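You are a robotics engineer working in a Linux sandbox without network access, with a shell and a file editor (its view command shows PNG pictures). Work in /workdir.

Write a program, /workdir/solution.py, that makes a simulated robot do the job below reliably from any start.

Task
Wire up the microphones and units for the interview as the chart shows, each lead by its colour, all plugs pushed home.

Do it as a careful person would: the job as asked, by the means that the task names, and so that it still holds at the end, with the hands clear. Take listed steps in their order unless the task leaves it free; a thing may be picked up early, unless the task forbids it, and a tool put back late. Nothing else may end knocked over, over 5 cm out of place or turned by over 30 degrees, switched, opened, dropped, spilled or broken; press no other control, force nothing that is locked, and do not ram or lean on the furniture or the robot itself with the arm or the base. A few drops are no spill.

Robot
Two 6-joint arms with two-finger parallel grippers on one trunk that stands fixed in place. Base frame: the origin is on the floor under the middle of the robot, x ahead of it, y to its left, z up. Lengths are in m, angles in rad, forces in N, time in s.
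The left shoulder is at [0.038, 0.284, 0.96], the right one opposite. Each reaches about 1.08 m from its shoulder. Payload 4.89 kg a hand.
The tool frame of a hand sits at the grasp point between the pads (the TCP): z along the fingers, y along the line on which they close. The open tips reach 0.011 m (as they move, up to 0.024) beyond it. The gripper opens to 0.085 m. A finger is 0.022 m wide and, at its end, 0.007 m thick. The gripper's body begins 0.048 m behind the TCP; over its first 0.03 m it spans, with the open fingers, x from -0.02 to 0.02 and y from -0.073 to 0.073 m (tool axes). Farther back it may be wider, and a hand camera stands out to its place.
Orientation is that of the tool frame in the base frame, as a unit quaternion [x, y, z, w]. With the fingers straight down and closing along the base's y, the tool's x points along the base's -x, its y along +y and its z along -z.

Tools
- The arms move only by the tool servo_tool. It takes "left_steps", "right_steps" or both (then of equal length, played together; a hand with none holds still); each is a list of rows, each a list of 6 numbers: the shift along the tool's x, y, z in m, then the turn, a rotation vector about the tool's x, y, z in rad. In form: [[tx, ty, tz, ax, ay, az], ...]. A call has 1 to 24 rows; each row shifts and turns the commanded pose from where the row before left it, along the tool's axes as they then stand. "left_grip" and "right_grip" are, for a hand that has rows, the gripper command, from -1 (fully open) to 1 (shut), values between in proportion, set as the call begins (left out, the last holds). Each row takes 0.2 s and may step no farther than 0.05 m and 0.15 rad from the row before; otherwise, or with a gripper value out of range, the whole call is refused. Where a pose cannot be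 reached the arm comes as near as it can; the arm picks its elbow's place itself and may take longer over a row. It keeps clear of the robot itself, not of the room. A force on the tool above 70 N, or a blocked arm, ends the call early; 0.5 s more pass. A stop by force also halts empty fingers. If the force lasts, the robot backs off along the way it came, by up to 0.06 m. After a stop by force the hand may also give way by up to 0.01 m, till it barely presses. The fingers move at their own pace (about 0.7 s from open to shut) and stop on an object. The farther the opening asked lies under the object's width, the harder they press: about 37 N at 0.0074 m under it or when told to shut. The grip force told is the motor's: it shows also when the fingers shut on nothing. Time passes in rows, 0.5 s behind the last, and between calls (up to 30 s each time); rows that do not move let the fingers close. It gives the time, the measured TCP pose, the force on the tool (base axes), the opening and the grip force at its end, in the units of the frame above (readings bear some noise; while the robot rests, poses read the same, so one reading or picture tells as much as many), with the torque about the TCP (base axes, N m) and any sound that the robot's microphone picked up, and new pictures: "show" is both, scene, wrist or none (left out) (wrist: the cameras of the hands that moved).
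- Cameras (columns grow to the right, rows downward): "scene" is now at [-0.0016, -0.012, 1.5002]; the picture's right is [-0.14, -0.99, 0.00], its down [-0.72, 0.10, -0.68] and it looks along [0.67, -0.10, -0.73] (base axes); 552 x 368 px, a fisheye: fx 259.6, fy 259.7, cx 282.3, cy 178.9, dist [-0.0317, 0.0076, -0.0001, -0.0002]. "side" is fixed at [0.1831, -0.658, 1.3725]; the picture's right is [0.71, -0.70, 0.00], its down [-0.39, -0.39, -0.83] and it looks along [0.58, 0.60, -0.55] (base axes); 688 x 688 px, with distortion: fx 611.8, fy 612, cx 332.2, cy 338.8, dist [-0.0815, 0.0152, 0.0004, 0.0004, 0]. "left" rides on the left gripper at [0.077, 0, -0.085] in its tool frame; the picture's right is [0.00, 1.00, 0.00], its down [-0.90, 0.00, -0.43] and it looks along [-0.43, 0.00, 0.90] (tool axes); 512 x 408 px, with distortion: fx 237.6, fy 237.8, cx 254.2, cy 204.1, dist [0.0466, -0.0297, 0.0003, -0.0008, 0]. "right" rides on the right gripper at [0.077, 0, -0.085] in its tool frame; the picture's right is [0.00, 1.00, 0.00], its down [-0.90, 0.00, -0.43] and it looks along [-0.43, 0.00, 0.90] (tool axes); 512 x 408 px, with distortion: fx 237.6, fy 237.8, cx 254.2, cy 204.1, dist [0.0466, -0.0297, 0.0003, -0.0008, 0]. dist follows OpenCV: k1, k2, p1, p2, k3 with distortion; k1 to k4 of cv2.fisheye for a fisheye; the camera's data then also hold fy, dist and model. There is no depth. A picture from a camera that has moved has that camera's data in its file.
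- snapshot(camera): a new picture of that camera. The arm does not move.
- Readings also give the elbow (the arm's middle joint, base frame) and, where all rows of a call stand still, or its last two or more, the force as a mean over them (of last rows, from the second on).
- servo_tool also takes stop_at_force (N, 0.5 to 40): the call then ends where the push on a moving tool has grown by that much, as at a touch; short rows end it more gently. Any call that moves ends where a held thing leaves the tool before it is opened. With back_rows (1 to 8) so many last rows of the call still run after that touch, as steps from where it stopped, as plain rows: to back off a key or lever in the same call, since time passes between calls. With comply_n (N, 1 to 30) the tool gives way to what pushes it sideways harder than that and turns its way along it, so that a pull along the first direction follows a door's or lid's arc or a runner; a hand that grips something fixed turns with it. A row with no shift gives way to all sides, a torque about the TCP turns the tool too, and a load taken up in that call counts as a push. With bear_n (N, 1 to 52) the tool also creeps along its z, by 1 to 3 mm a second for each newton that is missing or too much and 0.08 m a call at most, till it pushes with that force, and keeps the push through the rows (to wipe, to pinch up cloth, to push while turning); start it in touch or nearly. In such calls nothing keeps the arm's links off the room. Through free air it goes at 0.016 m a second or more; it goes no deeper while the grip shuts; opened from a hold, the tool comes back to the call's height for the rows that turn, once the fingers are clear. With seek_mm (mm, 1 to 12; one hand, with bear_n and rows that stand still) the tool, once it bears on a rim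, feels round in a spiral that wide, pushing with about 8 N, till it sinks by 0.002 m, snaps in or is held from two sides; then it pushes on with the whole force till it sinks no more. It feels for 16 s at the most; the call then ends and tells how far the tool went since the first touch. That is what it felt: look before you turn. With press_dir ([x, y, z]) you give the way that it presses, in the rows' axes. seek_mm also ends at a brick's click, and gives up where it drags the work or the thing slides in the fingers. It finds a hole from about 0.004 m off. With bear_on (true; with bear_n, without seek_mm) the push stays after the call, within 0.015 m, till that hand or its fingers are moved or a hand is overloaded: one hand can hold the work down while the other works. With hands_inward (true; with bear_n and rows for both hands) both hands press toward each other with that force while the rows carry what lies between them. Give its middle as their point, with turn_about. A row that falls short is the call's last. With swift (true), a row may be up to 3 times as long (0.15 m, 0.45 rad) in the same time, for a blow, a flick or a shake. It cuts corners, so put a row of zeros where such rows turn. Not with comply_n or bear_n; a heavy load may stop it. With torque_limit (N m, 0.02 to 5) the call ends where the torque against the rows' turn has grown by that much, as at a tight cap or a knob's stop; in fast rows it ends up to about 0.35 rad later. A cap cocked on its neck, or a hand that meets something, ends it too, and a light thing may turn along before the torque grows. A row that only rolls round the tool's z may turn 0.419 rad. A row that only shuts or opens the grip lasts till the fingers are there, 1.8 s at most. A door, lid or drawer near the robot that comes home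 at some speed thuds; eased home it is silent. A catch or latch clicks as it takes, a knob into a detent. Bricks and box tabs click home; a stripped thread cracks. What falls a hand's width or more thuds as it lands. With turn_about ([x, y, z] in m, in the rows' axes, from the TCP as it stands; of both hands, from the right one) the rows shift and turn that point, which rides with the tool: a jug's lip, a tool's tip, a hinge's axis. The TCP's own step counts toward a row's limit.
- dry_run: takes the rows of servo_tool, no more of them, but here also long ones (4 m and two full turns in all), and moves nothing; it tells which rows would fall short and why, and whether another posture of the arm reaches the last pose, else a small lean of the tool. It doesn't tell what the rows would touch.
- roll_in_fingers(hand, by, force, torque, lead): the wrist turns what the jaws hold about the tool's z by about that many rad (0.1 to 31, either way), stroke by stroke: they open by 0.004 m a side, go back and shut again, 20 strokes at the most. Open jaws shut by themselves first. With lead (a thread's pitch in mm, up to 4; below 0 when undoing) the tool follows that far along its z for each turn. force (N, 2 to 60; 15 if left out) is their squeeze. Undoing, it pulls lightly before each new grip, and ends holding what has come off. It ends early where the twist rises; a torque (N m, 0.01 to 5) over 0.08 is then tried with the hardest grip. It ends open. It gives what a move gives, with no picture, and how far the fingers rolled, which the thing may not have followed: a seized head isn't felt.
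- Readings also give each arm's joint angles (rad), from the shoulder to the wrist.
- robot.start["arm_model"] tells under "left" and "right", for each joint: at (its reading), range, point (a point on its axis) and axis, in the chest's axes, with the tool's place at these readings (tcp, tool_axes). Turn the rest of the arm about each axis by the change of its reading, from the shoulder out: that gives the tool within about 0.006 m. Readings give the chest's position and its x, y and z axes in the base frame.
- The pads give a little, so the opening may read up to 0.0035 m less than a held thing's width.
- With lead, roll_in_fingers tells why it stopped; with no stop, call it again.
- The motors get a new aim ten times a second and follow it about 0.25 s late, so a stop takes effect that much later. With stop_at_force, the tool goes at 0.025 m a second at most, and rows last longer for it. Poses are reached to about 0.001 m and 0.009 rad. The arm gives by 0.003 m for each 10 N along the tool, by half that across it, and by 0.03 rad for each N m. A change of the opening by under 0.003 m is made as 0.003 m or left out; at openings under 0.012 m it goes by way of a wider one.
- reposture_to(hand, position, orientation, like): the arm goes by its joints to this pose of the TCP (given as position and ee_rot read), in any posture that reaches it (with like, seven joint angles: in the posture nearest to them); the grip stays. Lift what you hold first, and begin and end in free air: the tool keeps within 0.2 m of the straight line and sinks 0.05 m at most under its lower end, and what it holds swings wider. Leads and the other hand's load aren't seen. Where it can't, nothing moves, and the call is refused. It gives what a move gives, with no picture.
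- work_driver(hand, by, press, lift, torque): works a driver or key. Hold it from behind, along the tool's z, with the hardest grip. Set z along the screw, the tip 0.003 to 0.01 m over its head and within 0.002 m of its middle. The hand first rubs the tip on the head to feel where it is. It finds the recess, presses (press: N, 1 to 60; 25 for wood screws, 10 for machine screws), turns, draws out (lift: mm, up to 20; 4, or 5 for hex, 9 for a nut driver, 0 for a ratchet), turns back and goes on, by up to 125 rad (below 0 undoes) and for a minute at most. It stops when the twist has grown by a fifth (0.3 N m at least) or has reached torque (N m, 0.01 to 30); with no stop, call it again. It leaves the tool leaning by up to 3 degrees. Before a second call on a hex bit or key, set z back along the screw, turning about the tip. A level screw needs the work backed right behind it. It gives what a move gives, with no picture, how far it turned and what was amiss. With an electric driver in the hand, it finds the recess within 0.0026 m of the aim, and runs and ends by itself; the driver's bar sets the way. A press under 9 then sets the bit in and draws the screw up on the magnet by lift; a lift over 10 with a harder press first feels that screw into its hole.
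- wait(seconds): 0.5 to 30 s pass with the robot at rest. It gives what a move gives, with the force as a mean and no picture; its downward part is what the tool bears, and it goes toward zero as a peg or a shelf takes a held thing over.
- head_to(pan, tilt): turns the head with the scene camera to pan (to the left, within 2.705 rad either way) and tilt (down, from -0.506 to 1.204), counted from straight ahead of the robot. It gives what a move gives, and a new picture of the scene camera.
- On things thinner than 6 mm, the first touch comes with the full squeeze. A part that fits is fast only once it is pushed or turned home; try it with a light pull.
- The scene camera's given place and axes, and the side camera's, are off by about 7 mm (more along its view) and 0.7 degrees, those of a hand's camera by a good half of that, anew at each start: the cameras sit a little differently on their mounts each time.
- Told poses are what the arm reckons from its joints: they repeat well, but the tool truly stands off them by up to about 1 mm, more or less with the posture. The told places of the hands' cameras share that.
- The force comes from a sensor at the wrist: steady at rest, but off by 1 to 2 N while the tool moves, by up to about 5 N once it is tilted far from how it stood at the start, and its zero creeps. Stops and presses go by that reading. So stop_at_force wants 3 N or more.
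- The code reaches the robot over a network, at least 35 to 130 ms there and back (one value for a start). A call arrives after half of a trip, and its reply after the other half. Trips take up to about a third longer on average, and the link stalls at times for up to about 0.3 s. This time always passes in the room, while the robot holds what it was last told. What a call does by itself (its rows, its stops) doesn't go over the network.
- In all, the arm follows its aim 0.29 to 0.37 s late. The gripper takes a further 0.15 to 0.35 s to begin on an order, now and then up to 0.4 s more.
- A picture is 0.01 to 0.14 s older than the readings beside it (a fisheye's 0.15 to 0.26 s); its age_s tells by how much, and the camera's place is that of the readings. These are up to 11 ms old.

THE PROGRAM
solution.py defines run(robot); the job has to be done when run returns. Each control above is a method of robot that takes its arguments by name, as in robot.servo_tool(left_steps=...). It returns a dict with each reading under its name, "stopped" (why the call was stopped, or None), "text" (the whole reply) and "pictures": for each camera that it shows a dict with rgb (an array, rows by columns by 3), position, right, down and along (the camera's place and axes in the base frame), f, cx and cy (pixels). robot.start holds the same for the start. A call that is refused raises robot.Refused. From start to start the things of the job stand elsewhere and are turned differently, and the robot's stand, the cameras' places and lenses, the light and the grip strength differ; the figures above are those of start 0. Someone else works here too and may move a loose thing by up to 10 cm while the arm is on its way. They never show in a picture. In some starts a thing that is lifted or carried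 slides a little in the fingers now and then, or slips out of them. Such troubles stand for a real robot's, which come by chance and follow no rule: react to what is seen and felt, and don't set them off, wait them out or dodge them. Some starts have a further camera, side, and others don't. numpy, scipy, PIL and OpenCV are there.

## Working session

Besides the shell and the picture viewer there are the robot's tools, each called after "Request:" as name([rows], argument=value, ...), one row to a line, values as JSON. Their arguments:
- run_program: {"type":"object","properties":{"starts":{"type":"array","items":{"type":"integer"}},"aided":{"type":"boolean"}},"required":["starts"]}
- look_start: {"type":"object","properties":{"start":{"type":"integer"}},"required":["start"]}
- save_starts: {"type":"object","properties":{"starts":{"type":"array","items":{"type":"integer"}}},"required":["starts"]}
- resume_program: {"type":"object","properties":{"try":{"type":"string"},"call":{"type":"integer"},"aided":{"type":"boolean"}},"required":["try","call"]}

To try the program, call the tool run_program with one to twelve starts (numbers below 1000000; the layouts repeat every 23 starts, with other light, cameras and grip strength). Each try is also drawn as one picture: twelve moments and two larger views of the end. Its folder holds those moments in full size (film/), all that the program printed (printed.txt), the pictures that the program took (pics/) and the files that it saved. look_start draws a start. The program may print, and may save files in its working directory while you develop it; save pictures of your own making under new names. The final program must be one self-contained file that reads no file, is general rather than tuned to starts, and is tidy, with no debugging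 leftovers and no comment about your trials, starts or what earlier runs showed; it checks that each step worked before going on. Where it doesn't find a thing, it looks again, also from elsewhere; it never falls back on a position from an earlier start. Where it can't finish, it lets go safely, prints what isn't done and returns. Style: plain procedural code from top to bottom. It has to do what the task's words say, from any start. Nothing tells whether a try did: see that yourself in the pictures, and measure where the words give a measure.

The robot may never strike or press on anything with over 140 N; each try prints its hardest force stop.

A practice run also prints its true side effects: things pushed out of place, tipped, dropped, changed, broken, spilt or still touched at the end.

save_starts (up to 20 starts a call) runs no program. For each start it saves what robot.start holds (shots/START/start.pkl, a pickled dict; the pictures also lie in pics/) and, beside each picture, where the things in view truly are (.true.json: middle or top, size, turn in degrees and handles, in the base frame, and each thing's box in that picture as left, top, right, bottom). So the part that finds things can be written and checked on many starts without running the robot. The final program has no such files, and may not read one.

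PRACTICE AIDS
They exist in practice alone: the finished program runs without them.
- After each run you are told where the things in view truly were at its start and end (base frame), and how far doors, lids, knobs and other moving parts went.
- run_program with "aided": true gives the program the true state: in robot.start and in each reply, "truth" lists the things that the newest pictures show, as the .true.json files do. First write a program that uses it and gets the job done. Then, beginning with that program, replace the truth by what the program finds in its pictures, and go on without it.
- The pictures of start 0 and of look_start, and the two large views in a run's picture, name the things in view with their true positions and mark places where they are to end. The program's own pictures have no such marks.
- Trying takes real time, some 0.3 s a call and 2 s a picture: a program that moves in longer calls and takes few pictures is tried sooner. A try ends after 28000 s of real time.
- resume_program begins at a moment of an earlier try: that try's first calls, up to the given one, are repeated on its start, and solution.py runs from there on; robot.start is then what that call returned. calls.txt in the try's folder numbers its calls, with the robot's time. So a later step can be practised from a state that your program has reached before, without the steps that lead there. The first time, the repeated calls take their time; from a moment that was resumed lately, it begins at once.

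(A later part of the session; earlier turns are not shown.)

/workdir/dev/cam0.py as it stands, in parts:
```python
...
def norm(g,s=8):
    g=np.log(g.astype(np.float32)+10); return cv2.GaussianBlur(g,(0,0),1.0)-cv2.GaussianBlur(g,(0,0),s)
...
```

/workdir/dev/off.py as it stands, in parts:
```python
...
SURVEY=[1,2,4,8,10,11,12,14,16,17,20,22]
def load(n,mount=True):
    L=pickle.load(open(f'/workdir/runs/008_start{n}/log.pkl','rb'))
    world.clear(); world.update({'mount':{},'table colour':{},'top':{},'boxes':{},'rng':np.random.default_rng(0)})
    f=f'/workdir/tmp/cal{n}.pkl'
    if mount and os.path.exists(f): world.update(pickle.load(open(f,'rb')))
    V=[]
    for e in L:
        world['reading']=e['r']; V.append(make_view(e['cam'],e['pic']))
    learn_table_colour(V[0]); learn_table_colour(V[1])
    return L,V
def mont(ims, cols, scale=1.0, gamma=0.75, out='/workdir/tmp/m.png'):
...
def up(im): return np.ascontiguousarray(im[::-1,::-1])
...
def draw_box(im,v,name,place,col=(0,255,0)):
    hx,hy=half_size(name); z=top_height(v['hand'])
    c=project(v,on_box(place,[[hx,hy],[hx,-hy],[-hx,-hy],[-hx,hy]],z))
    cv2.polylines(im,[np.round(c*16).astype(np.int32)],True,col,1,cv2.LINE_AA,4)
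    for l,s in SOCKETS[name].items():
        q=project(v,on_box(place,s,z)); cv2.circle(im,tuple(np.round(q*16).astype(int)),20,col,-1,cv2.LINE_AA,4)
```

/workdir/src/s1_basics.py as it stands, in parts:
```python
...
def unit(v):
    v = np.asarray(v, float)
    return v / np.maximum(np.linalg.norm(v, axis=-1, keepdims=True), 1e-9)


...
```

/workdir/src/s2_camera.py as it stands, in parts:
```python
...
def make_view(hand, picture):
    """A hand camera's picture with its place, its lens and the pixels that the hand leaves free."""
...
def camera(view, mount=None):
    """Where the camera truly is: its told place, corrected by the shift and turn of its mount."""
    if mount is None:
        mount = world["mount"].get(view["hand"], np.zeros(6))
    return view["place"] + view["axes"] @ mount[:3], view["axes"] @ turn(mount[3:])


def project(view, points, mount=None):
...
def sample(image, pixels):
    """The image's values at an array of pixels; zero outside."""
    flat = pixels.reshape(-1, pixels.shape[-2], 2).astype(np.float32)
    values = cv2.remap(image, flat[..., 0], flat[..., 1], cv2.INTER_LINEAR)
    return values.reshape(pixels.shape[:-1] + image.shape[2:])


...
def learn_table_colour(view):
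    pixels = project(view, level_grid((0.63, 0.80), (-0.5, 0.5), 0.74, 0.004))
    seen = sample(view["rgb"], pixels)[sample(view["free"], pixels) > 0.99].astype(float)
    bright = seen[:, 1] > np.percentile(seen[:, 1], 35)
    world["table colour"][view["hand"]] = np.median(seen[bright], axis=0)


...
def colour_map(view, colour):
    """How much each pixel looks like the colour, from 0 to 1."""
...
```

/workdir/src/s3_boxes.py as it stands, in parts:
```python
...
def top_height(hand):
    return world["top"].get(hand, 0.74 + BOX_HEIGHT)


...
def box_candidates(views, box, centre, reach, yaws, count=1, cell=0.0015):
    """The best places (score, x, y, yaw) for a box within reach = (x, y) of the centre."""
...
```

```bash
cd /workdir; cat > dev/t4.py <<'E'
exec(open('/workdir/dev/off.py').read())
ims=[]
for n in SURVEY:
    L,V=load(n)
    t=time.time()
    mx=world['boxes']['mixer']
    yaws=np.radians(np.arange(-42,43,6))
    vl=[V[i] for i in (0,2,4)];vr=[V[i] for i in (1,3,5)]
    c=box_candidates(vl,'host',np.array([0.92,mx[1]+0.33]),(0.16,0.19),yaws,4)
    im=V[0]['rgb'].copy()
    for k in c[:3]: draw_box(im,V[0],'host',k[1:])
    ims.append(up(im)[80:250,100:400])
    s=f'{n} mics '+' '.join('%.2f(%.3f %.3f %d)'%(k[0],k[1],k[2]-mx[1],np.degrees(k[3])) for k in c)
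    im=V[1]['rgb'].copy()
    for b in UNITS:
        c=box_candidates(vr,b,np.array([0.92,mx[1]-0.33]),(0.16,0.19),yaws,2)
        draw_box(im,V[1],b,c[0][1:]); k=c[0]
        s+=' | %s %.2f(%.3f %.3f %d) %.2f'%(b,k[0],k[1],k[2]-mx[1],np.degrees(k[3]),c[1][0])
    ims.append(up(im)[80:250,100:400])
    print(s,round(time.time()-t,1))
mont(ims,4,1.3)
E
python3 dev/t4.py
```

```text
1 mics 1.08(0.909 0.208 0) 1.05(0.903 0.298 6) 0.81(0.930 0.392 -6) 0.75(0.903 0.140 42) | amp 1.11(0.934 -0.215 6) 0.76 | recorder 0.98(0.894 -0.308 0) 0.74 | link 0.97(0.951 -0.407 -6) 0.73 1.8
2 mics 1.14(0.964 0.289 0) 1.05(0.910 0.193 6) 1.04(0.969 0.401 6) 0.66(1.075 0.178 42) | amp 1.11(0.918 -0.199 -6) 0.76 | recorder 1.06(0.900 -0.298 -6) 0.69 | link 0.88(0.898 -0.412 -6) 0.78 1.8
4 mics 1.12(0.946 0.316 -12) 1.11(0.913 0.214 0) 1.10(0.930 0.415 0) 0.79(0.894 0.140 18) | amp 1.11(0.933 -0.200 -6) 0.76 | recorder 1.06(0.891 -0.295 -6) 0.70 | link 0.86(0.897 -0.400 6) 0.78 1.8
8 mics 1.12(0.960 0.308 6) 1.05(0.904 0.199 6) 1.05(0.913 0.406 0) 0.62(0.843 0.160 -42) | amp 1.09(0.913 -0.200 0) 0.75 | recorder 1.05(0.891 -0.290 0) 0.64 | link 0.77(0.892 -0.290 0) 0.63 1.8
10 mics 1.07(0.909 0.203 0) 1.07(0.900 0.389 0) 1.06(0.913 0.292 0) 0.77(0.882 0.140 29) | amp 1.09(0.924 -0.199 0) 0.81 | recorder 1.03(0.895 -0.299 0) 0.64 | link 0.76(0.897 -0.299 0) 0.62 1.8
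11 mics 1.10(0.913 0.415 0) 1.06(0.912 0.301 0) 0.95(0.915 0.209 0) 0.73(0.880 0.353 36) | amp 1.08(0.913 -0.196 0) 0.79 | recorder 1.05(0.900 -0.295 0) 0.80 | link 1.07(0.894 -0.392 0) 0.76 1.8
12 mics 1.13(0.915 0.206 -6) 1.08(0.901 0.311 -6) 0.76(0.883 0.140 36) 0.69(0.936 0.380 -18) | amp 1.10(0.913 -0.200 0) 0.73 | recorder 1.05(0.918 -0.293 -6) 0.76 | link 0.99(0.940 -0.400 0) 0.78 1.7
14 mics 1.08(0.964 0.406 -6) 1.04(0.894 0.296 0) 0.94(0.912 0.212 24) 0.73(0.927 0.352 -42) | amp 1.08(0.930 -0.190 -6) 0.74 | recorder 1.03(0.918 -0.296 6) 0.75 | link 0.87(0.936 -0.404 -6) 0.75 1.7
16 mics 1.12(0.901 0.305 -6) 1.09(0.915 0.413 0) 1.08(0.918 0.203 0) 0.72(0.910 0.143 36) | amp 1.12(0.942 -0.203 0) 0.74 | recorder 1.03(0.912 -0.298 0) 0.67 | link 0.75(0.913 -0.298 0) 0.65 1.7
17 mics 1.13(0.907 0.196 0) 1.08(0.895 0.305 -12) 1.00(0.915 0.406 -6) 0.74(0.870 0.145 42) | amp 1.02(0.918 -0.208 -6) 0.74 | recorder 1.06(0.910 -0.296 6) 0.80 | link 1.07(0.946 -0.391 6) 0.77 1.7
20 mics 1.09(0.922 0.410 -6) 1.09(0.996 0.298 12) 1.04(0.909 0.199 6) 0.78(0.885 0.142 36) | amp 1.11(0.919 -0.194 0) 0.75 | recorder 1.07(0.898 -0.293 -6) 0.75 | link 1.01(0.925 -0.391 0) 0.78 1.7
22 mics 1.10(0.991 0.389 0) 1.09(0.978 0.293 -6) 0.93(0.912 0.194 0) 0.70(0.948 0.346 -42) | amp 1.10(0.948 -0.194 6) 0.83 | recorder 1.06(0.910 -0.296 0) 0.65 | link 0.78(0.910 -0.296 0) 0.68 1.7
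```

View /workdir/tmp/m.png

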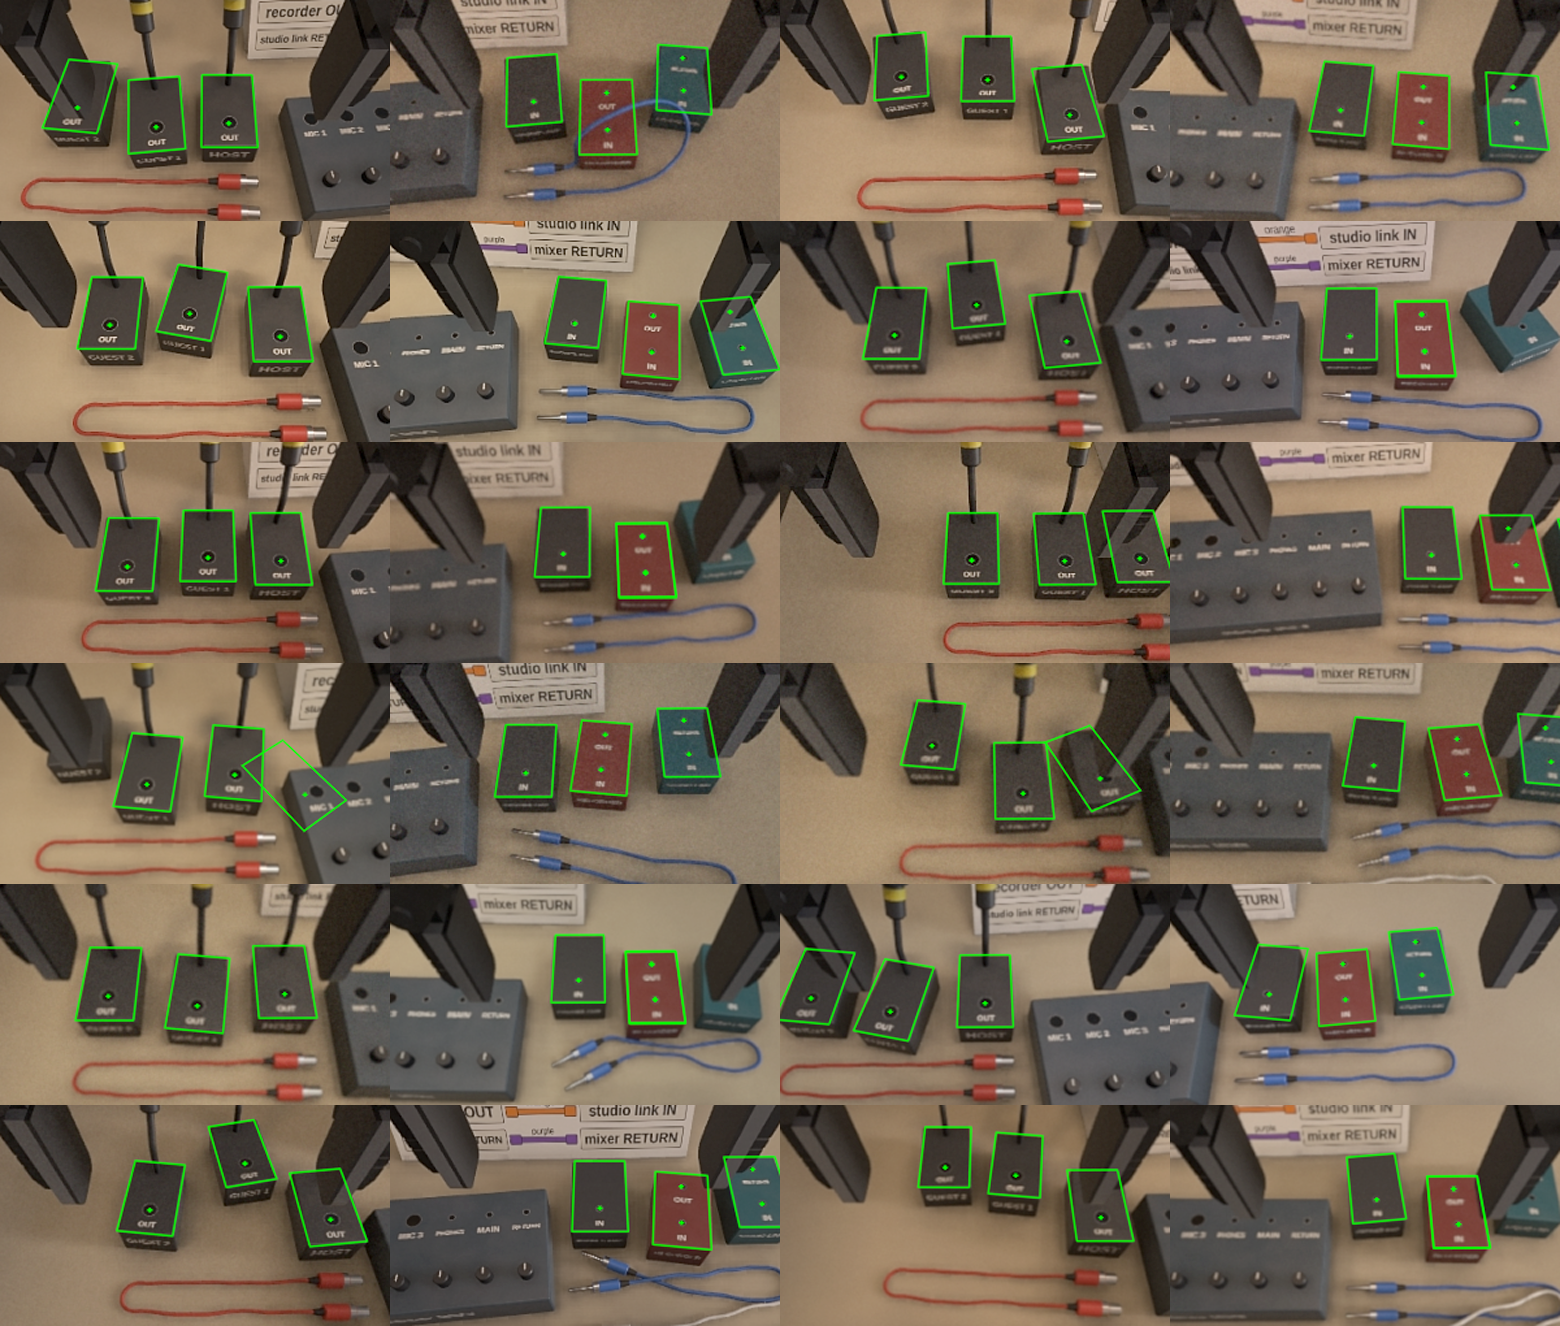

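```bash
cd /workdir; cat > dev/t5.py <<'E'
exec(open('/workdir/dev/off.py').read())
L=pickle.load(open('runs/006_start0/log.pkl','rb'))
print([(i,e['cam'],e['tag']) for i,e in enumerate(L)])
ims=[]
for i,e in enumerate(L):
    if e['cam'] in SIDE:
        im=up(e['pic']['rgb'])[50:270,186:326].copy(); cv2.putText(im,str(i),(2,12),0,0.4,(255,255,0)); ims.append(im)
mont(ims[:21],7,1.6)
E
python3 dev/t5.py
```

```text
[(0, 'left', 'above'), (1, 'left', 'at'), (2, 'left', 'shut'), (3, 'left', 'lifted'), (4, 'side', ''), (5, 'left', 'over'), (6, 'left', 'near'), (7, 'side', ''), (8, 'left', 'in'), (9, 'left', 'open'), (10, 'left', 'back'), (11, 'left', 'overview'), (12, 'side', ''), (13, 'right', 'above'), (14, 'right', 'at'), (15, 'right', 'shut'), (16, 'right', 'lifted'), (17, 'side', ''), (18, 'right', 'over'), (19, 'right', 'near'), (20, 'side', ''), (21, 'right', 'in'), (22, 'right', 'open'), (23, 'right', 'back'), (24, 'right', 'overview'), (25, 'side', '')]
```

View /workdir/tmp/m.png

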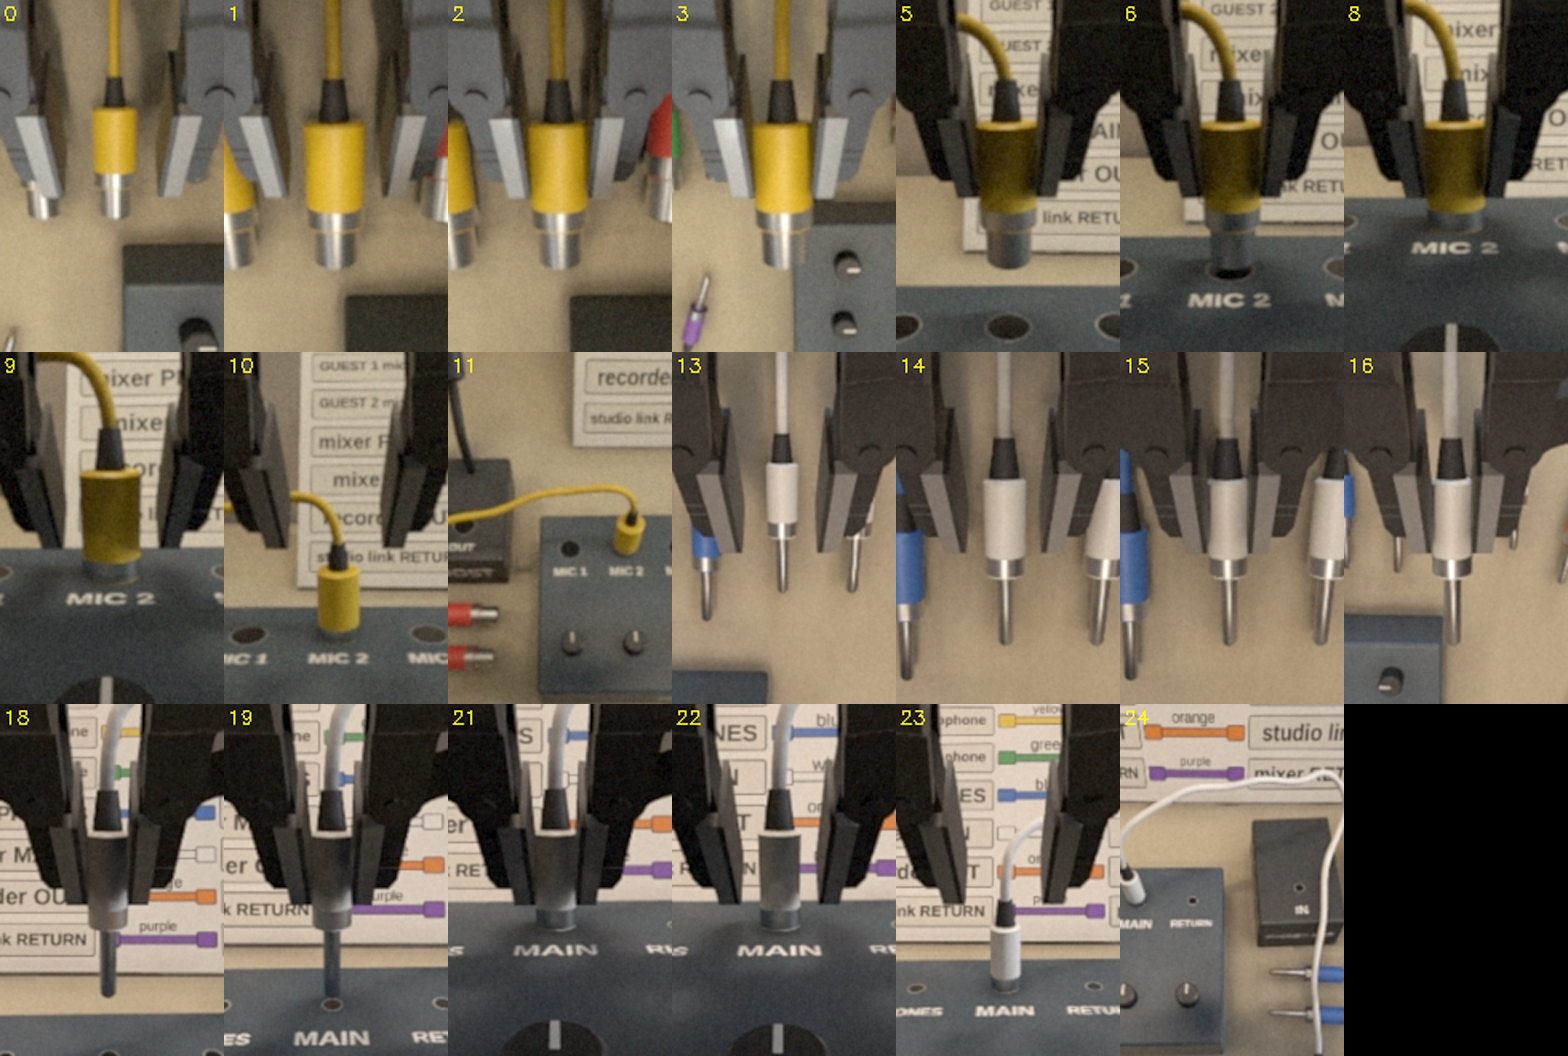

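```bash
cd /workdir; cat > src/s4_plugs.py <<'E'

# ---------------------------------------------------------------- plugs

def table_height(hand):
    return top_height(hand) - BOX_HEIGHT


def heading(yaw, dip):
    """The unit vector that points along yaw and downward by dip."""
    return np.stack([np.cos(yaw) * np.cos(dip), np.sin(yaw) * np.cos(dip), -np.sin(dip) + 0 * yaw], -1)


def search(score, start, spread, rounds=10, tries=160):
    """Maximise a score that takes many parameter rows at once, by narrowing a random cloud."""
    best, cloud = np.array(start, float), np.diag(np.asarray(spread, float))
    middle, top = best, -np.inf
    for _ in range(rounds):
        rows = middle + world["random"].standard_normal((tries, len(cloud))) @ cloud
        rows[0], rows[1] = best, middle
        values = score(rows)
        order = np.argsort(-values)[:tries // 8]
        best, top = rows[order[0]], float(values[order[0]])
        cloud = (rows[order] - middle) / np.sqrt(len(order))
        middle = rows[order].mean(0)
    return best, top


def plug_pixels(view, shoulders, directions, spots):
    """Pixels of spots (along the axis, across the view, toward the camera) on many plug poses."""
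    across = unit(np.cross(directions, shoulders - camera(view)[0]))
    facing = np.cross(directions, across)
    return project(view, shoulders[:, None] + spots @ np.stack([directions, across, facing], 1))


def skin(alongs, radius, angles):
    return np.array([[t, radius * np.sin(a), radius * np.cos(a)] for t in alongs for a in angles])


def colour_score(views, colour, kind, shoulders, directions):
    """How well plug poses agree with the colours in the views: near 1 for a clear plug."""
    radius = PLUGS[kind]["radius"]
    stations = np.linspace(-BARREL + 0.002, -RING - 0.002, 5)
    parts = [(colour, 1.0, skin(stations, radius, (-0.85, 0, 0.85))),
             (colour, -0.7, skin(stations, radius + 0.002, (-np.pi / 2, np.pi / 2))),
             (colour, -0.1 if colour == "white" else -0.35, skin((-RING + 0.002, -0.002), radius, (-0.8, 0, 0.8))),
             (colour, -0.3, skin((-TAIL + 0.002, -TAIL + 0.005), radius - 0.001, (-np.pi / 2, np.pi / 2))),
             ("black", 0.4, skin((-TAIL + 0.002, -TAIL + 0.005, -BARREL - 0.004), 0.0035, (-0.4, 0.4))),
             (colour, 0.15, skin((-TAIL - 0.002, -TAIL - 0.005), CORD_RADIUS, (0,)))]
    spots = np.concatenate([part[2] for part in parts])
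    weights = np.concatenate([np.full(len(part[2]), part[1] / len(part[2])) for part in parts]) / 1.4
    black = np.concatenate([np.full(len(part[2]), part[0] == "black") for part in parts])
    total, seen = 0, 0
    for view in views:
        pixels = plug_pixels(view, shoulders, directions, spots)
        free = sample(view["free"], pixels)
        values = np.where(black, sample(colour_map(view, "black"), pixels), sample(colour_map(view, colour), pixels))
        total, seen = total + (values * free) @ weights, seen + free.mean(1)
    return total / np.maximum(seen, min(len(views), 1.3))


def plug_outline(kind):
    """Edges of a plug: for each, its spots, the way across it, and its weight."""
    radius, nose, nose_radius = PLUGS[kind].values()
    edges = []
    for t0, t1, r0, r1, weight in ((0.004, nose - 0.002, nose_radius, nose_radius, 1.0),
                                   (-0.012, -0.001, radius, radius, 1.0), (-BARREL + 0.001, -0.014, radius, radius, 1.0),
                                   (-TAIL + 0.001, -BARREL - 0.004, 0.0029, 0.0039, 0.5)):
        for side in (-1, 1):
            edges.append((np.linspace([t0, side * r0, 0], [t1, side * r1, 0], 8), [0, 1, 0], weight))
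    for t, r, weight in ((nose, nose_radius, 1.5), (0, radius, 0.7), (-RING, radius, 1.0), (-BARREL, radius, 1.0),
                         (-TAIL, 0.00275, 0.7)):
        edges.append((skin((t,), r, np.linspace(-0.9, 0.9, 8)), [1, 0, 0], weight))
    return edges


def edge_score(views, kind, shoulders, directions, masked=True):
    """How much contrast lies along the edges of plug poses, whatever its colour: from 0 to 1."""
    edges = plug_outline(kind)
    spots = np.concatenate([e[0] + side * 0.0005 * np.array(e[1]) for side in (-1, 1) for e in edges])
    weights = np.array([e[2] for e in edges]) / sum(e[2] for e in edges)
    total = 0
    for view in views:
        if "shades" not in view:
            view["shades"] = np.log(cv2.GaussianBlur(view["rgb"].astype(np.float32), (0, 0), 0.7) + 15)
        pixels = plug_pixels(view, shoulders, directions, spots)
        shades = sample(view["shades"], pixels).reshape(len(shoulders), 2, len(edges), 8, 3)
        change = shades[:, 0] - shades[:, 1]
        if masked:
            change *= sample(view["free"], pixels).reshape(len(shoulders), 2, len(edges), 8, 1).min(1)
        contrast = np.linalg.norm(change.reshape(len(shoulders), len(edges), 2, 4, 3).mean(3), axis=-1)
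        total = total + (contrast / (contrast + 0.25)).mean(-1) @ weights
    return total / len(views)


def fit_plug(views, colour, kind, shoulder, direction, spread=1.0):
    """Settle a plug's pose on the views; one that lies flat on the table or on a box is told as such."""
    radius, hand, middle = PLUGS[kind]["radius"], views[0]["hand"], (RING + BARREL) / 2

    def poses(rows):
        directions = heading(rows[:, 3], rows[:, 4])
        return rows[:, :3] + middle * directions, directions

    def rough(rows):
        return colour_score(views, colour, kind, *poses(rows))

    def fine(rows):
        return rough(rows) + edge_score(views, kind, *poses(rows))

    start = np.r_[shoulder - middle * direction, np.arctan2(direction[1], direction[0]), -np.arcsin(direction[2])]
    free = search(rough, start, spread * np.array([0.003, 0.003, 0.003, 0.15, 0.2]), rounds=7)[0]
    best, value = search(fine, free, [0.001, 0.001, 0.0015, 0.04, 0.08])
    floor = min((table_height(hand), top_height(hand)), key=lambda z: abs(z + radius - best[2]))
    sight = best[:3] - camera(views[-1])[0]
    level = np.r_[best[:3] + sight * (floor + radius - best[2]) / sight[2], best[3], 0]
    level, level_value = search(fine, level, [0.001, 0.001, 0, 0.04, 0], rounds=7)
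    flat = level_value > value - 0.03
    note("fit", colour, "free", np.r_[best[:3], np.degrees(best[3:])], round(value, 3), "flat", round(level_value, 3))  # DEV
    row = (level if flat else best)[None]
    (shoulder,), (direction,) = poses(row)
    return {"colour": colour, "kind": kind, "shoulder": shoulder, "direction": direction, "flat": flat,
            "score": float(rough(row)[0])}


def rays(view, pixels):
    lens = np.array([[view["focal"][0], 0, view["centre"][0]], [0, view["focal"][1], view["centre"][1]], [0, 0, 1]])
    flat = cv2.undistortPoints(np.array(pixels, float).reshape(-1, 1, 2), lens, view["dist"]).reshape(-1, 2)
    return np.c_[flat, np.ones(len(flat))] @ camera(view)[1].T


def barrel_middle(plug):
    return plug["shoulder"] - plug["direction"] * BARREL / 2


def find_plugs(views, colour, kind, most=2):
    """The loose plugs of a colour that the views show, the clearest first."""
    radius, hand, middle = PLUGS[kind]["radius"], views[0]["hand"], (RING + BARREL) / 2
    taken = [barrel_middle(plug) for plug in world["seated"].values() if plug["colour"] == colour]
    yaws, dips, heights = (a.ravel() for a in np.meshgrid(
        np.radians(np.arange(0, 360, 12)), (0, 0.6, 1.2, -0.5), table_height(hand) + radius + np.arange(8) * 0.0088))
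    guesses = []
    for view in views:
        place = camera(view)[0]
        size = radius * view["focal"][0] / (place[2] - table_height(hand))
        share = colour_map(view, colour) * view["free"]
        blobs = cv2.GaussianBlur(share, (0, 0), 0.8 * size) - 0.7 * cv2.GaussianBlur(share, (0, 0), 2.5 * size)
        for _ in range(8):
            _, strength, _, pixel = cv2.minMaxLoc(blobs)
            if strength < 0.15:
                break
            cv2.circle(blobs, pixel, int(2 * size), 0, -1)
            ray = rays(view, pixel)[0]
            directions = heading(yaws, dips)
            shoulders = place + np.outer((heights - place[2]) / ray[2], ray) + middle * directions
            values = colour_score(views, colour, kind, shoulders, directions)
            values -= 0.05 * (dips != 0) + 0.05 * (heights > heights.min())
            if ray[2] < -0.2:
                guesses.append((values.max(), shoulders[values.argmax()], directions[values.argmax()]))
    plugs, tried = [], []
    for value, shoulder, direction in sorted(guesses, key=lambda guess: -guess[0]):
        spot = shoulder - direction * BARREL / 2
        if value < 0.25 or len(tried) >= most + 3:
            break
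        if any(np.linalg.norm(spot - other) < 0.011 for other in tried + taken):
            continue
        tried.append(spot)
        plug = fit_plug(views, colour, kind, shoulder, direction)
        if plug["score"] > 0.45 and all(np.linalg.norm(barrel_middle(plug) - other) > 0.011
                                        for other in taken + [barrel_middle(p) for p in plugs]):
            plugs.append(plug)
    return sorted(plugs, key=lambda plug: -plug["score"])[:most]

E
sed -i "s/'rng':np/'seated':{},'random':np/" dev/off.py
cat >> dev/off.py <<'E'
def draw_plug(im,v,p,col=(0,255,0),k=1):
    for e in plug_outline(p['kind']):
        q=(plug_pixels(v,p['shoulder'][None],p['direction'][None],e[0])[0]+0.5)*k-0.5
        cv2.polylines(im,[np.round(q*16).astype(np.int32)],False,col,1,cv2.LINE_AA,4)
E
cat > dev/t6.py <<'E'
exec(open('/workdir/dev/off.py').read())
def note(*a): pass
ims=[]
for n in SURVEY:
    L,V=load(n)
    T={}
    for e in L[:6]:
        for x in e['r']['truth']:
            if 'plug' in x['name']: T[(x['name'],round(x['centre'][0],2))]=x
    t=time.time()
    vs={'left':[V[i] for i in (2,4)],'right':[V[i] for i in (3,5)]}
    im={h:vs[h][1]['rgb'].copy() for h in vs}
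    s=f'{n}:'
    for colour,kind,hand,_ in CHART:
        if colour=='purple': hand='left'
        P=find_plugs(vs[hand],colour,kind,3)
        s+=f' {colour[:3]}'
        for p in P:
            draw_plug(im[hand],vs[hand][1],p)
            c=p['shoulder']-p['direction']*(0.0155 if kind=='mic' else 0.009)
            e=[c-x['centre'] for x in T.values() if x['name'].startswith(colour)]
            e=min(e,key=np.linalg.norm)*1000 if e else None
            s+=' %.2f%s'%(p['score'],'' if p['flat'] else '^')+('' if e is None else '(%.0f,%.0f)'%(e[0],e[1]))
    print(s,round(time.time()-t,1))
    ims+=[up(im['left'])[130:,220:],up(im['right'])[130:,150:442]]
mont(ims,6,0.9)
E
python3 dev/t6.py
```

```text
1: red 1.10(-1,1) 1.10(-0,1) yel 1.10^(-1,-0) 1.09(-0,-0) 0.47(-11,52) gre 0.85(-1,-1) 0.85(-0,0) blu 1.02(-1,-3) 1.02(-1,-3) 0.56(4,-64) whi 1.07(-2,-2) 1.05(-1,-2) 0.88^(-3,-19) ora 0.84^ 0.84^ 0.58^ pur 0.77^ 0.76^ 0.70 6.0
2: red 1.11(0,-1) 1.10(-0,-1) 0.49^(-7,14) yel 1.10^(0,-1) 1.08(0,-1) gre 0.85(1,-0) 0.85(-0,-1) 0.62^(2,-7) blu 1.03^(-0,0) 1.03(-1,-0) whi 1.05(-0,0) 1.05(-1,0) 0.75^(-3,-17) ora 0.85^ 0.83^ 0.82^ pur 0.52^ 0.51 5.4
4: red 1.10(0,-0) 1.10(-1,-0) 0.46^(-2,3) yel 1.19^(0,-1) 1.08(0,-0) gre 0.85(0,-0) 0.85(0,-0) 0.66^(1,13) blu 1.05^(0,-0) 1.04(-0,-2) whi 1.04(0,-1) 1.04(1,-1) 0.48^(216,-53) ora 0.84^ 0.81^ 0.48^ pur 0.80^ 0.76 0.68^ 5.5
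8: red 1.10(-0,1) 1.10(-1,1) 0.58^(-9,17) yel 1.08(-0,0) 1.08(-0,1) 0.66^(-16,13) gre 0.85(0,1) 0.85(0,1) 0.63^(2,4) blu 1.04(0,-0) 1.03(0,-0) 0.57(-4,-62) whi 1.05(0,0) 1.01(0,-0) 0.55^(13,-15) ora 0.85^ 0.84^ 0.77 pur 0.71^ 0.67 5.5
10: red 1.10(1,-0) 1.08(0,-0) 0.67^(-6,6) yel 1.10(1,-1) 1.09(0,-1) 0.66^(-1,4) gre 0.85(1,-1) 0.85(1,-1) 0.63^(3,5) blu 1.01^(-0,0) 0.99^(-1,1) 0.52^(-3,-15) whi 1.06(-1,0) 1.06(-0,0) 0.75^(-3,-16) ora 0.85^ 0.85^ 0.85^ pur 4.8
11: red 1.10(1,-1) 1.10(-0,-1) 0.58^(-5,7) yel 1.09(1,-1) 1.08(0,-1) 0.56^(3,9) gre 0.85(0,-0) 0.85(1,-0) 0.63^(5,4) blu 1.03^(1,0) 1.01(0,-0) whi 1.06(-0,1) 1.05(-0,0) 0.58^(237,234) ora 0.85^ 0.83^ 0.46 pur 5.1
12: red 1.10(0,-0) 1.10(-0,-0) 0.52^(-6,2) yel 1.09^(0,-1) 1.07(0,-0) 0.45(-12,52) gre 0.84(-0,-0) 0.83(-0,-1) 0.60^(1,-4) blu 1.07^(1,-2) 1.03(1,-1) 0.51^(-30,-226) whi 1.06(1,-1) 1.05(0,-1) 0.62^(-13,-12) ora 0.85^ 0.85^ 0.84^ pur 0.69^ 0.69^ 0.64^ 6.3
14: red 1.11(-1,-1) 1.10(-0,-1) 0.59^(2,48) yel 1.09(-0,-2) 1.07(-0,-1) 0.62^(-5,49) gre 0.85(1,-0) 0.85(0,-0) 0.63^(2,6) blu 1.07^(1,-2) 1.04^(1,-2) 0.53^(1,-35) whi 1.02(1,-3) 1.01(2,-3) 0.47^(233,-172) ora 0.93^ 0.85^ 0.84^ pur 0.92^ 0.92^ 0.65^ 6.2
16: red 1.10(-1,-1) 1.10(-0,-1) yel 1.09^(-0,-1) 1.08(-0,-1) 0.46(-12,51) gre 0.84(0,-1) 0.84(1,-0) 0.59^(1,13) blu 1.05^(-2,-0) 1.03^(-2,-0) 0.58^(13,-4) whi 1.01(-1,-0) 0.92(-2,-1) 0.50(109,91) ora 0.84^ 0.84^ 0.78 pur 0.60^ 0.56 5.6
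17: red 1.10(-1,-1) 1.10(-1,-1) 0.46^(-8,67) yel 1.09(-1,-1) 1.09(-1,-1) 0.64^(-5,14) gre 0.85(-1,-0) 0.85(-1,-0) blu 1.04^(1,-1) 1.02(1,-1) whi 1.06(0,-0) 1.05(0,-0) ora 0.85^ 0.85^ 0.84^ pur 0.59^ 0.47^ 5.3
20: red 1.11(-0,0) 1.08(-1,0) 0.67^(-6,8) yel 1.10(-1,0) 1.10(-0,-0) 0.63^(-1,8) gre 0.85(0,1) 0.85(0,1) 0.63^(5,8) blu 1.03(-1,-2) 0.99(-2,-2) 0.56(-15,-49) whi 1.05(-1,-2) 1.04(-1,-2) 0.88^(258,150) ora 0.84^ 0.84^ 0.84^ pur 0.57^ 5.9
22: red 1.11(-1,-1) 1.10(-1,-1) yel 1.10(-1,-1) 1.09(-1,-1) 0.57^(-25,23) gre 0.85(0,-0) 0.85(-1,-0) blu 1.01^(2,-2) 1.01(-0,-1) 0.57(-1,-28) whi 1.02^(1,-0) 0.96^(0,-1) 0.51^(3,-69) ora 0.85^ 0.84^ 0.84^ pur 5.0
```

View /workdir/tmp/m.png

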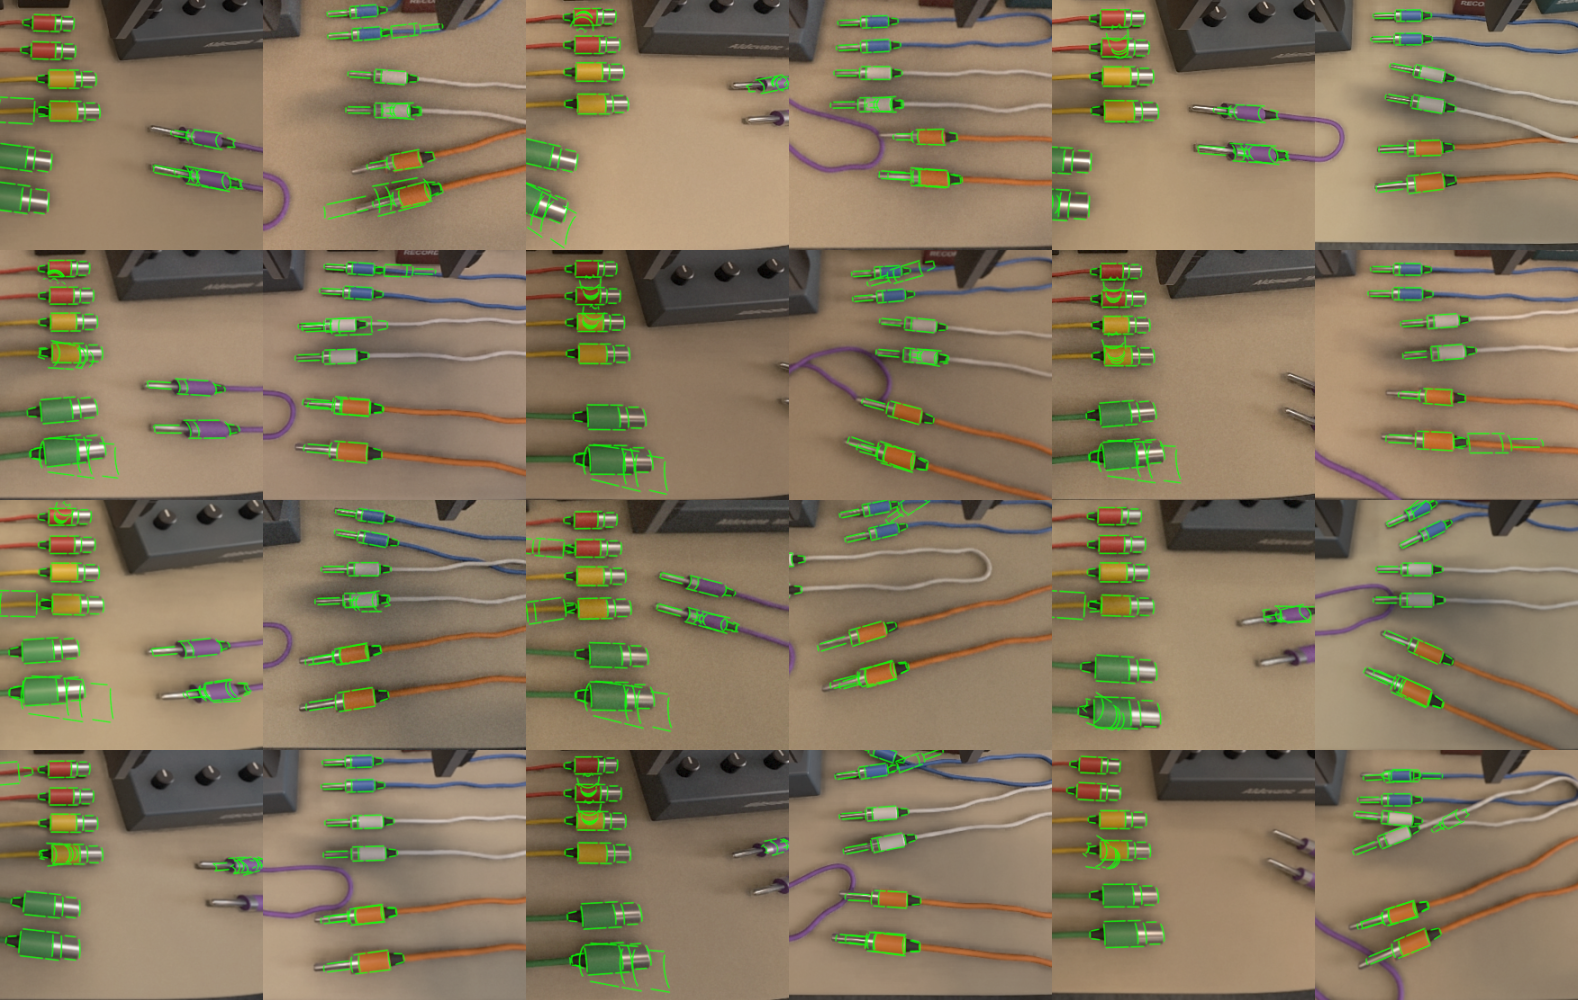

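```bash
cd /workdir; cat > dev/t7.py <<'E'
exec(open('/workdir/dev/off.py').read())
def setup0():
    world.clear(); world.update({'mount':{},'table colour':{},'top':{},'boxes':{},'seated':{},'random':np.random.default_rng(0)})
    world['mount']=pickle.load(open('/workdir/tmp/m0.pkl','rb')); world['top']={'left':0.7836,'right':0.7855}
def views_of(run):
    L=pickle.load(open(f'/workdir/runs/{run}/log.pkl','rb')); V=[]
    for e in L:
        world['reading']=e['r']; V.append(make_view(e['cam'],e['pic']) if e['cam'] in SIDE else None)
    return V
setup0(); V=views_of('006_start0')
learn_table_colour(V[0]); learn_table_colour(V[13]); print(world['table colour'])
if __name__=='__main__':
  ims=[]
  for idx,colour,kind,sh,d in (((0,1),'yellow','mic',[0.7515,0.1298,0.750],[0,-1,0]),((13,14),'white','jack',[0.7515,-0.2553,0.747],[-0.035,1,0])):
    vs=[V[i] for i in idx]
    p=fit_plug(vs,colour,kind,np.array(sh),unit(d)); print(p)
    for v in vs:
        k=6
        im=cv2.resize(v['rgb'],None,fx=k,fy=k,interpolation=cv2.INTER_CUBIC); draw_plug(im,v,p,k=k)
        ims.append(up(im)[85*k:245*k,226*k:286*k])
  mont(ims,4)
E
python3 dev/t7.py
```

```text
{'left': array([164., 144., 108.]), 'right': array([161., 135., 103.])}
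fit yellow free [  0.751   0.151   0.747 -90.902   2.064] 1.534 flat 1.52
{'colour': 'yellow', 'kind': 'mic', 'shoulder': array([0.751, 0.131, 0.749]), 'direction': array([-0.012, -1.   , -0.   ]), 'flat': True, 'score': 1.0707172606599755}
fit white free [ 0.752 -0.273  0.742 92.31  -3.91 ] 1.635 flat 1.558
{'colour': 'white', 'kind': 'jack', 'shoulder': array([ 0.751, -0.253,  0.743]), 'direction': array([-0.04 ,  0.997,  0.068]), 'flat': False, 'score': 1.0287830587476496}
```

View /workdir/tmp/m.png

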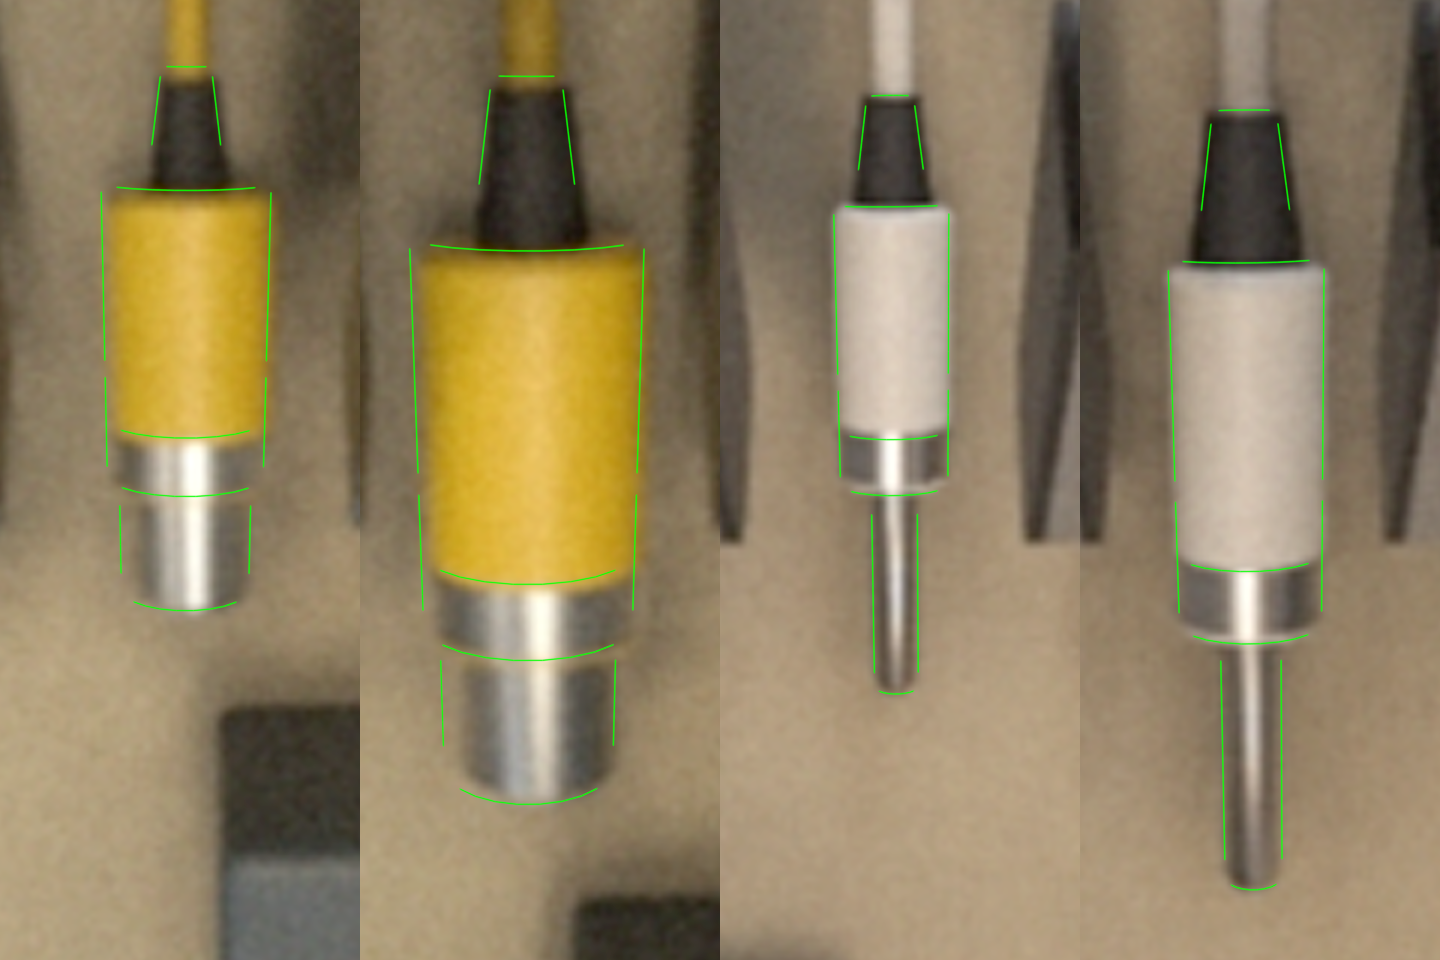

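```bash
cd /workdir; cat > dev/t8.py <<'E'
exec(open('/workdir/dev/off.py').read())
def note(*a): pass
prof={'mic':[],'jack':[]}
offs=np.arange(-2.0,2.01,0.25)/1000
for n in SURVEY[:9]:
    L,V=load(n)
    vs={'left':[V[i] for i in (2,4)],'right':[V[i] for i in (3,5)]}
    for colour,kind,hand,_ in CHART[:5]:
        for p in find_plugs(vs[hand],colour,kind,2):
            if p['score']<0.8: continue
            z=table_height(hand)+PLUGS[kind]['radius']
            def poses(r): return np.c_[r[:,:2],np.full(len(r),z)],heading(r[:,2],0*r[:,2])
            r,_=search(lambda r: edge_score(vs[hand],kind,*poses(r))+colour_score(vs[hand],colour,kind,*poses(r)),[*p['shoulder'][:2],np.arctan2(*p['direction'][1::-1])],[.001,.001,.03])
            S,D=poses(r[None])
            for v in vs[hand]:
                c=camera(v)[0]
                if np.linalg.norm(c-S[0])>0.27 or sample(v['free'],project(v,S[None]))[0,0]<0.5: continue
                g=v['rgb'].astype(np.float32); row=[]
                for e in plug_outline(kind):
                    nrm=np.array(e[1])*(np.sign(e[0][0,1]) if e[1][1] else 1)
                    a=np.array([sample(g,plug_pixels(v,S,D,e[0]+nrm*(o+0.0004)))[0].mean(0)-sample(g,plug_pixels(v,S,D,e[0]+nrm*(o-0.0004)))[0].mean(0) for o in offs])
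                    row.append(np.linalg.norm(a,axis=1))
                prof[kind].append(row)
names=['nose-','nose+','front-','front+','rear-','rear+','cone-','cone+','tip','shoulder','ring','barrel end','tail']
for k in prof:
    P=np.mean(prof[k],0); print(k,len(prof[k]))
    for nm,p in zip(names,P): print('%10s'%nm,'%5.2f'%(offs[p.argmax()]*1000),np.round(p).astype(int))
E
python3 dev/t8.py
```

```text
mic 67
     nose- -0.50 [11 11 12 12 15 18 20 20 18 15 11  7  6  5  5  6  7]
     nose+ -0.25 [ 8  8  9 10 13 15 18 19 18 14 10  7  5  4  3  3  2]
    front-  0.00 [ 8  7  8  9 10 12 14 16 17 16 14 10  8  6  5  5  6]
    front+  0.00 [ 7  7  8  9 10 11 13 15 16 15 13 11  9  7  5  4  4]
     rear- -0.25 [10 10 11 12 14 16 19 21 20 18 16 12  9  7  7  6  6]
     rear+  0.00 [ 7  8 10 11 13 16 19 21 22 21 18 15 12  9  7  6  5]
     cone-  0.50 [ 9  9  9  8  7  8 12 21 31 38 39 33 24 15 10  7  5]
     cone+  0.50 [ 9 10 10  9  8  9 13 21 30 39 42 40 33 23 15  9  6]
       tip -1.25 [ 8 11 14 14 13 11 12 13 12  9  7  5  3  3  2  2  2]
  shoulder -0.50 [3 4 4 5 7 8 8 7 7 7 7 6 5 4 4 3 2]
      ring  0.00 [ 5  6  9 11 14 18 22 24 25 24 22 19 15 12  9  7  5]
barrel end -0.25 [ 7  9 11 14 17 21 24 25 25 24 23 22 20 18 14 11  8]
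      tail  0.25 [ 3  5  6  9 12 18 24 29 32 32 32 28 22 16 12 10  7]
jack 57
     nose- -2.00 [43 38 31 24 19 18 20 20 19 15 12  9  7  6  5  4  4]
     nose+ -2.00 [43 34 22 15 14 15 14 13 13 11  9  7  6  5  6  7  8]
    front- -0.25 [10  9  9  9 11 13 15 16 16 14 13 10  8  6  5  4  4]
    front+ -0.25 [ 6  6  7  8  9 10 11 12 11 10  8  6  5  5  5  5  6]
     rear- -0.25 [10 12 14 17 21 25 28 30 30 27 22 16 11  8  6  5  5]
     rear+ -0.25 [10 13 16 19 23 27 29 31 29 25 19 14 10  7  6  6  6]
     cone-  0.25 [ 9  9 10 10 12 16 22 29 37 41 41 36 28 20 13  8  6]
     cone+  0.25 [ 8  9  8  8  8 11 18 27 35 38 37 32 25 18 13  9  7]
       tip  0.00 [ 3  5  6  8 10 11 13 15 16 15 13 10  8  6  4  3  3]
  shoulder -0.75 [13 12 11 14 19 21 20 17 13  9  6  4  3  2  2  2  2]
      ring -1.00 [18 24 30 34 34 31 26 19 13  9  6  4  3  3  2  2  2]
barrel end  0.50 [ 5  6 10 13 19 27 36 45 53 58 58 54 45 32 20 15 14]
      tail  1.00 [ 2  2  2  3  4  6  9 14 22 31 39 45 48 46 40 30 21]
```

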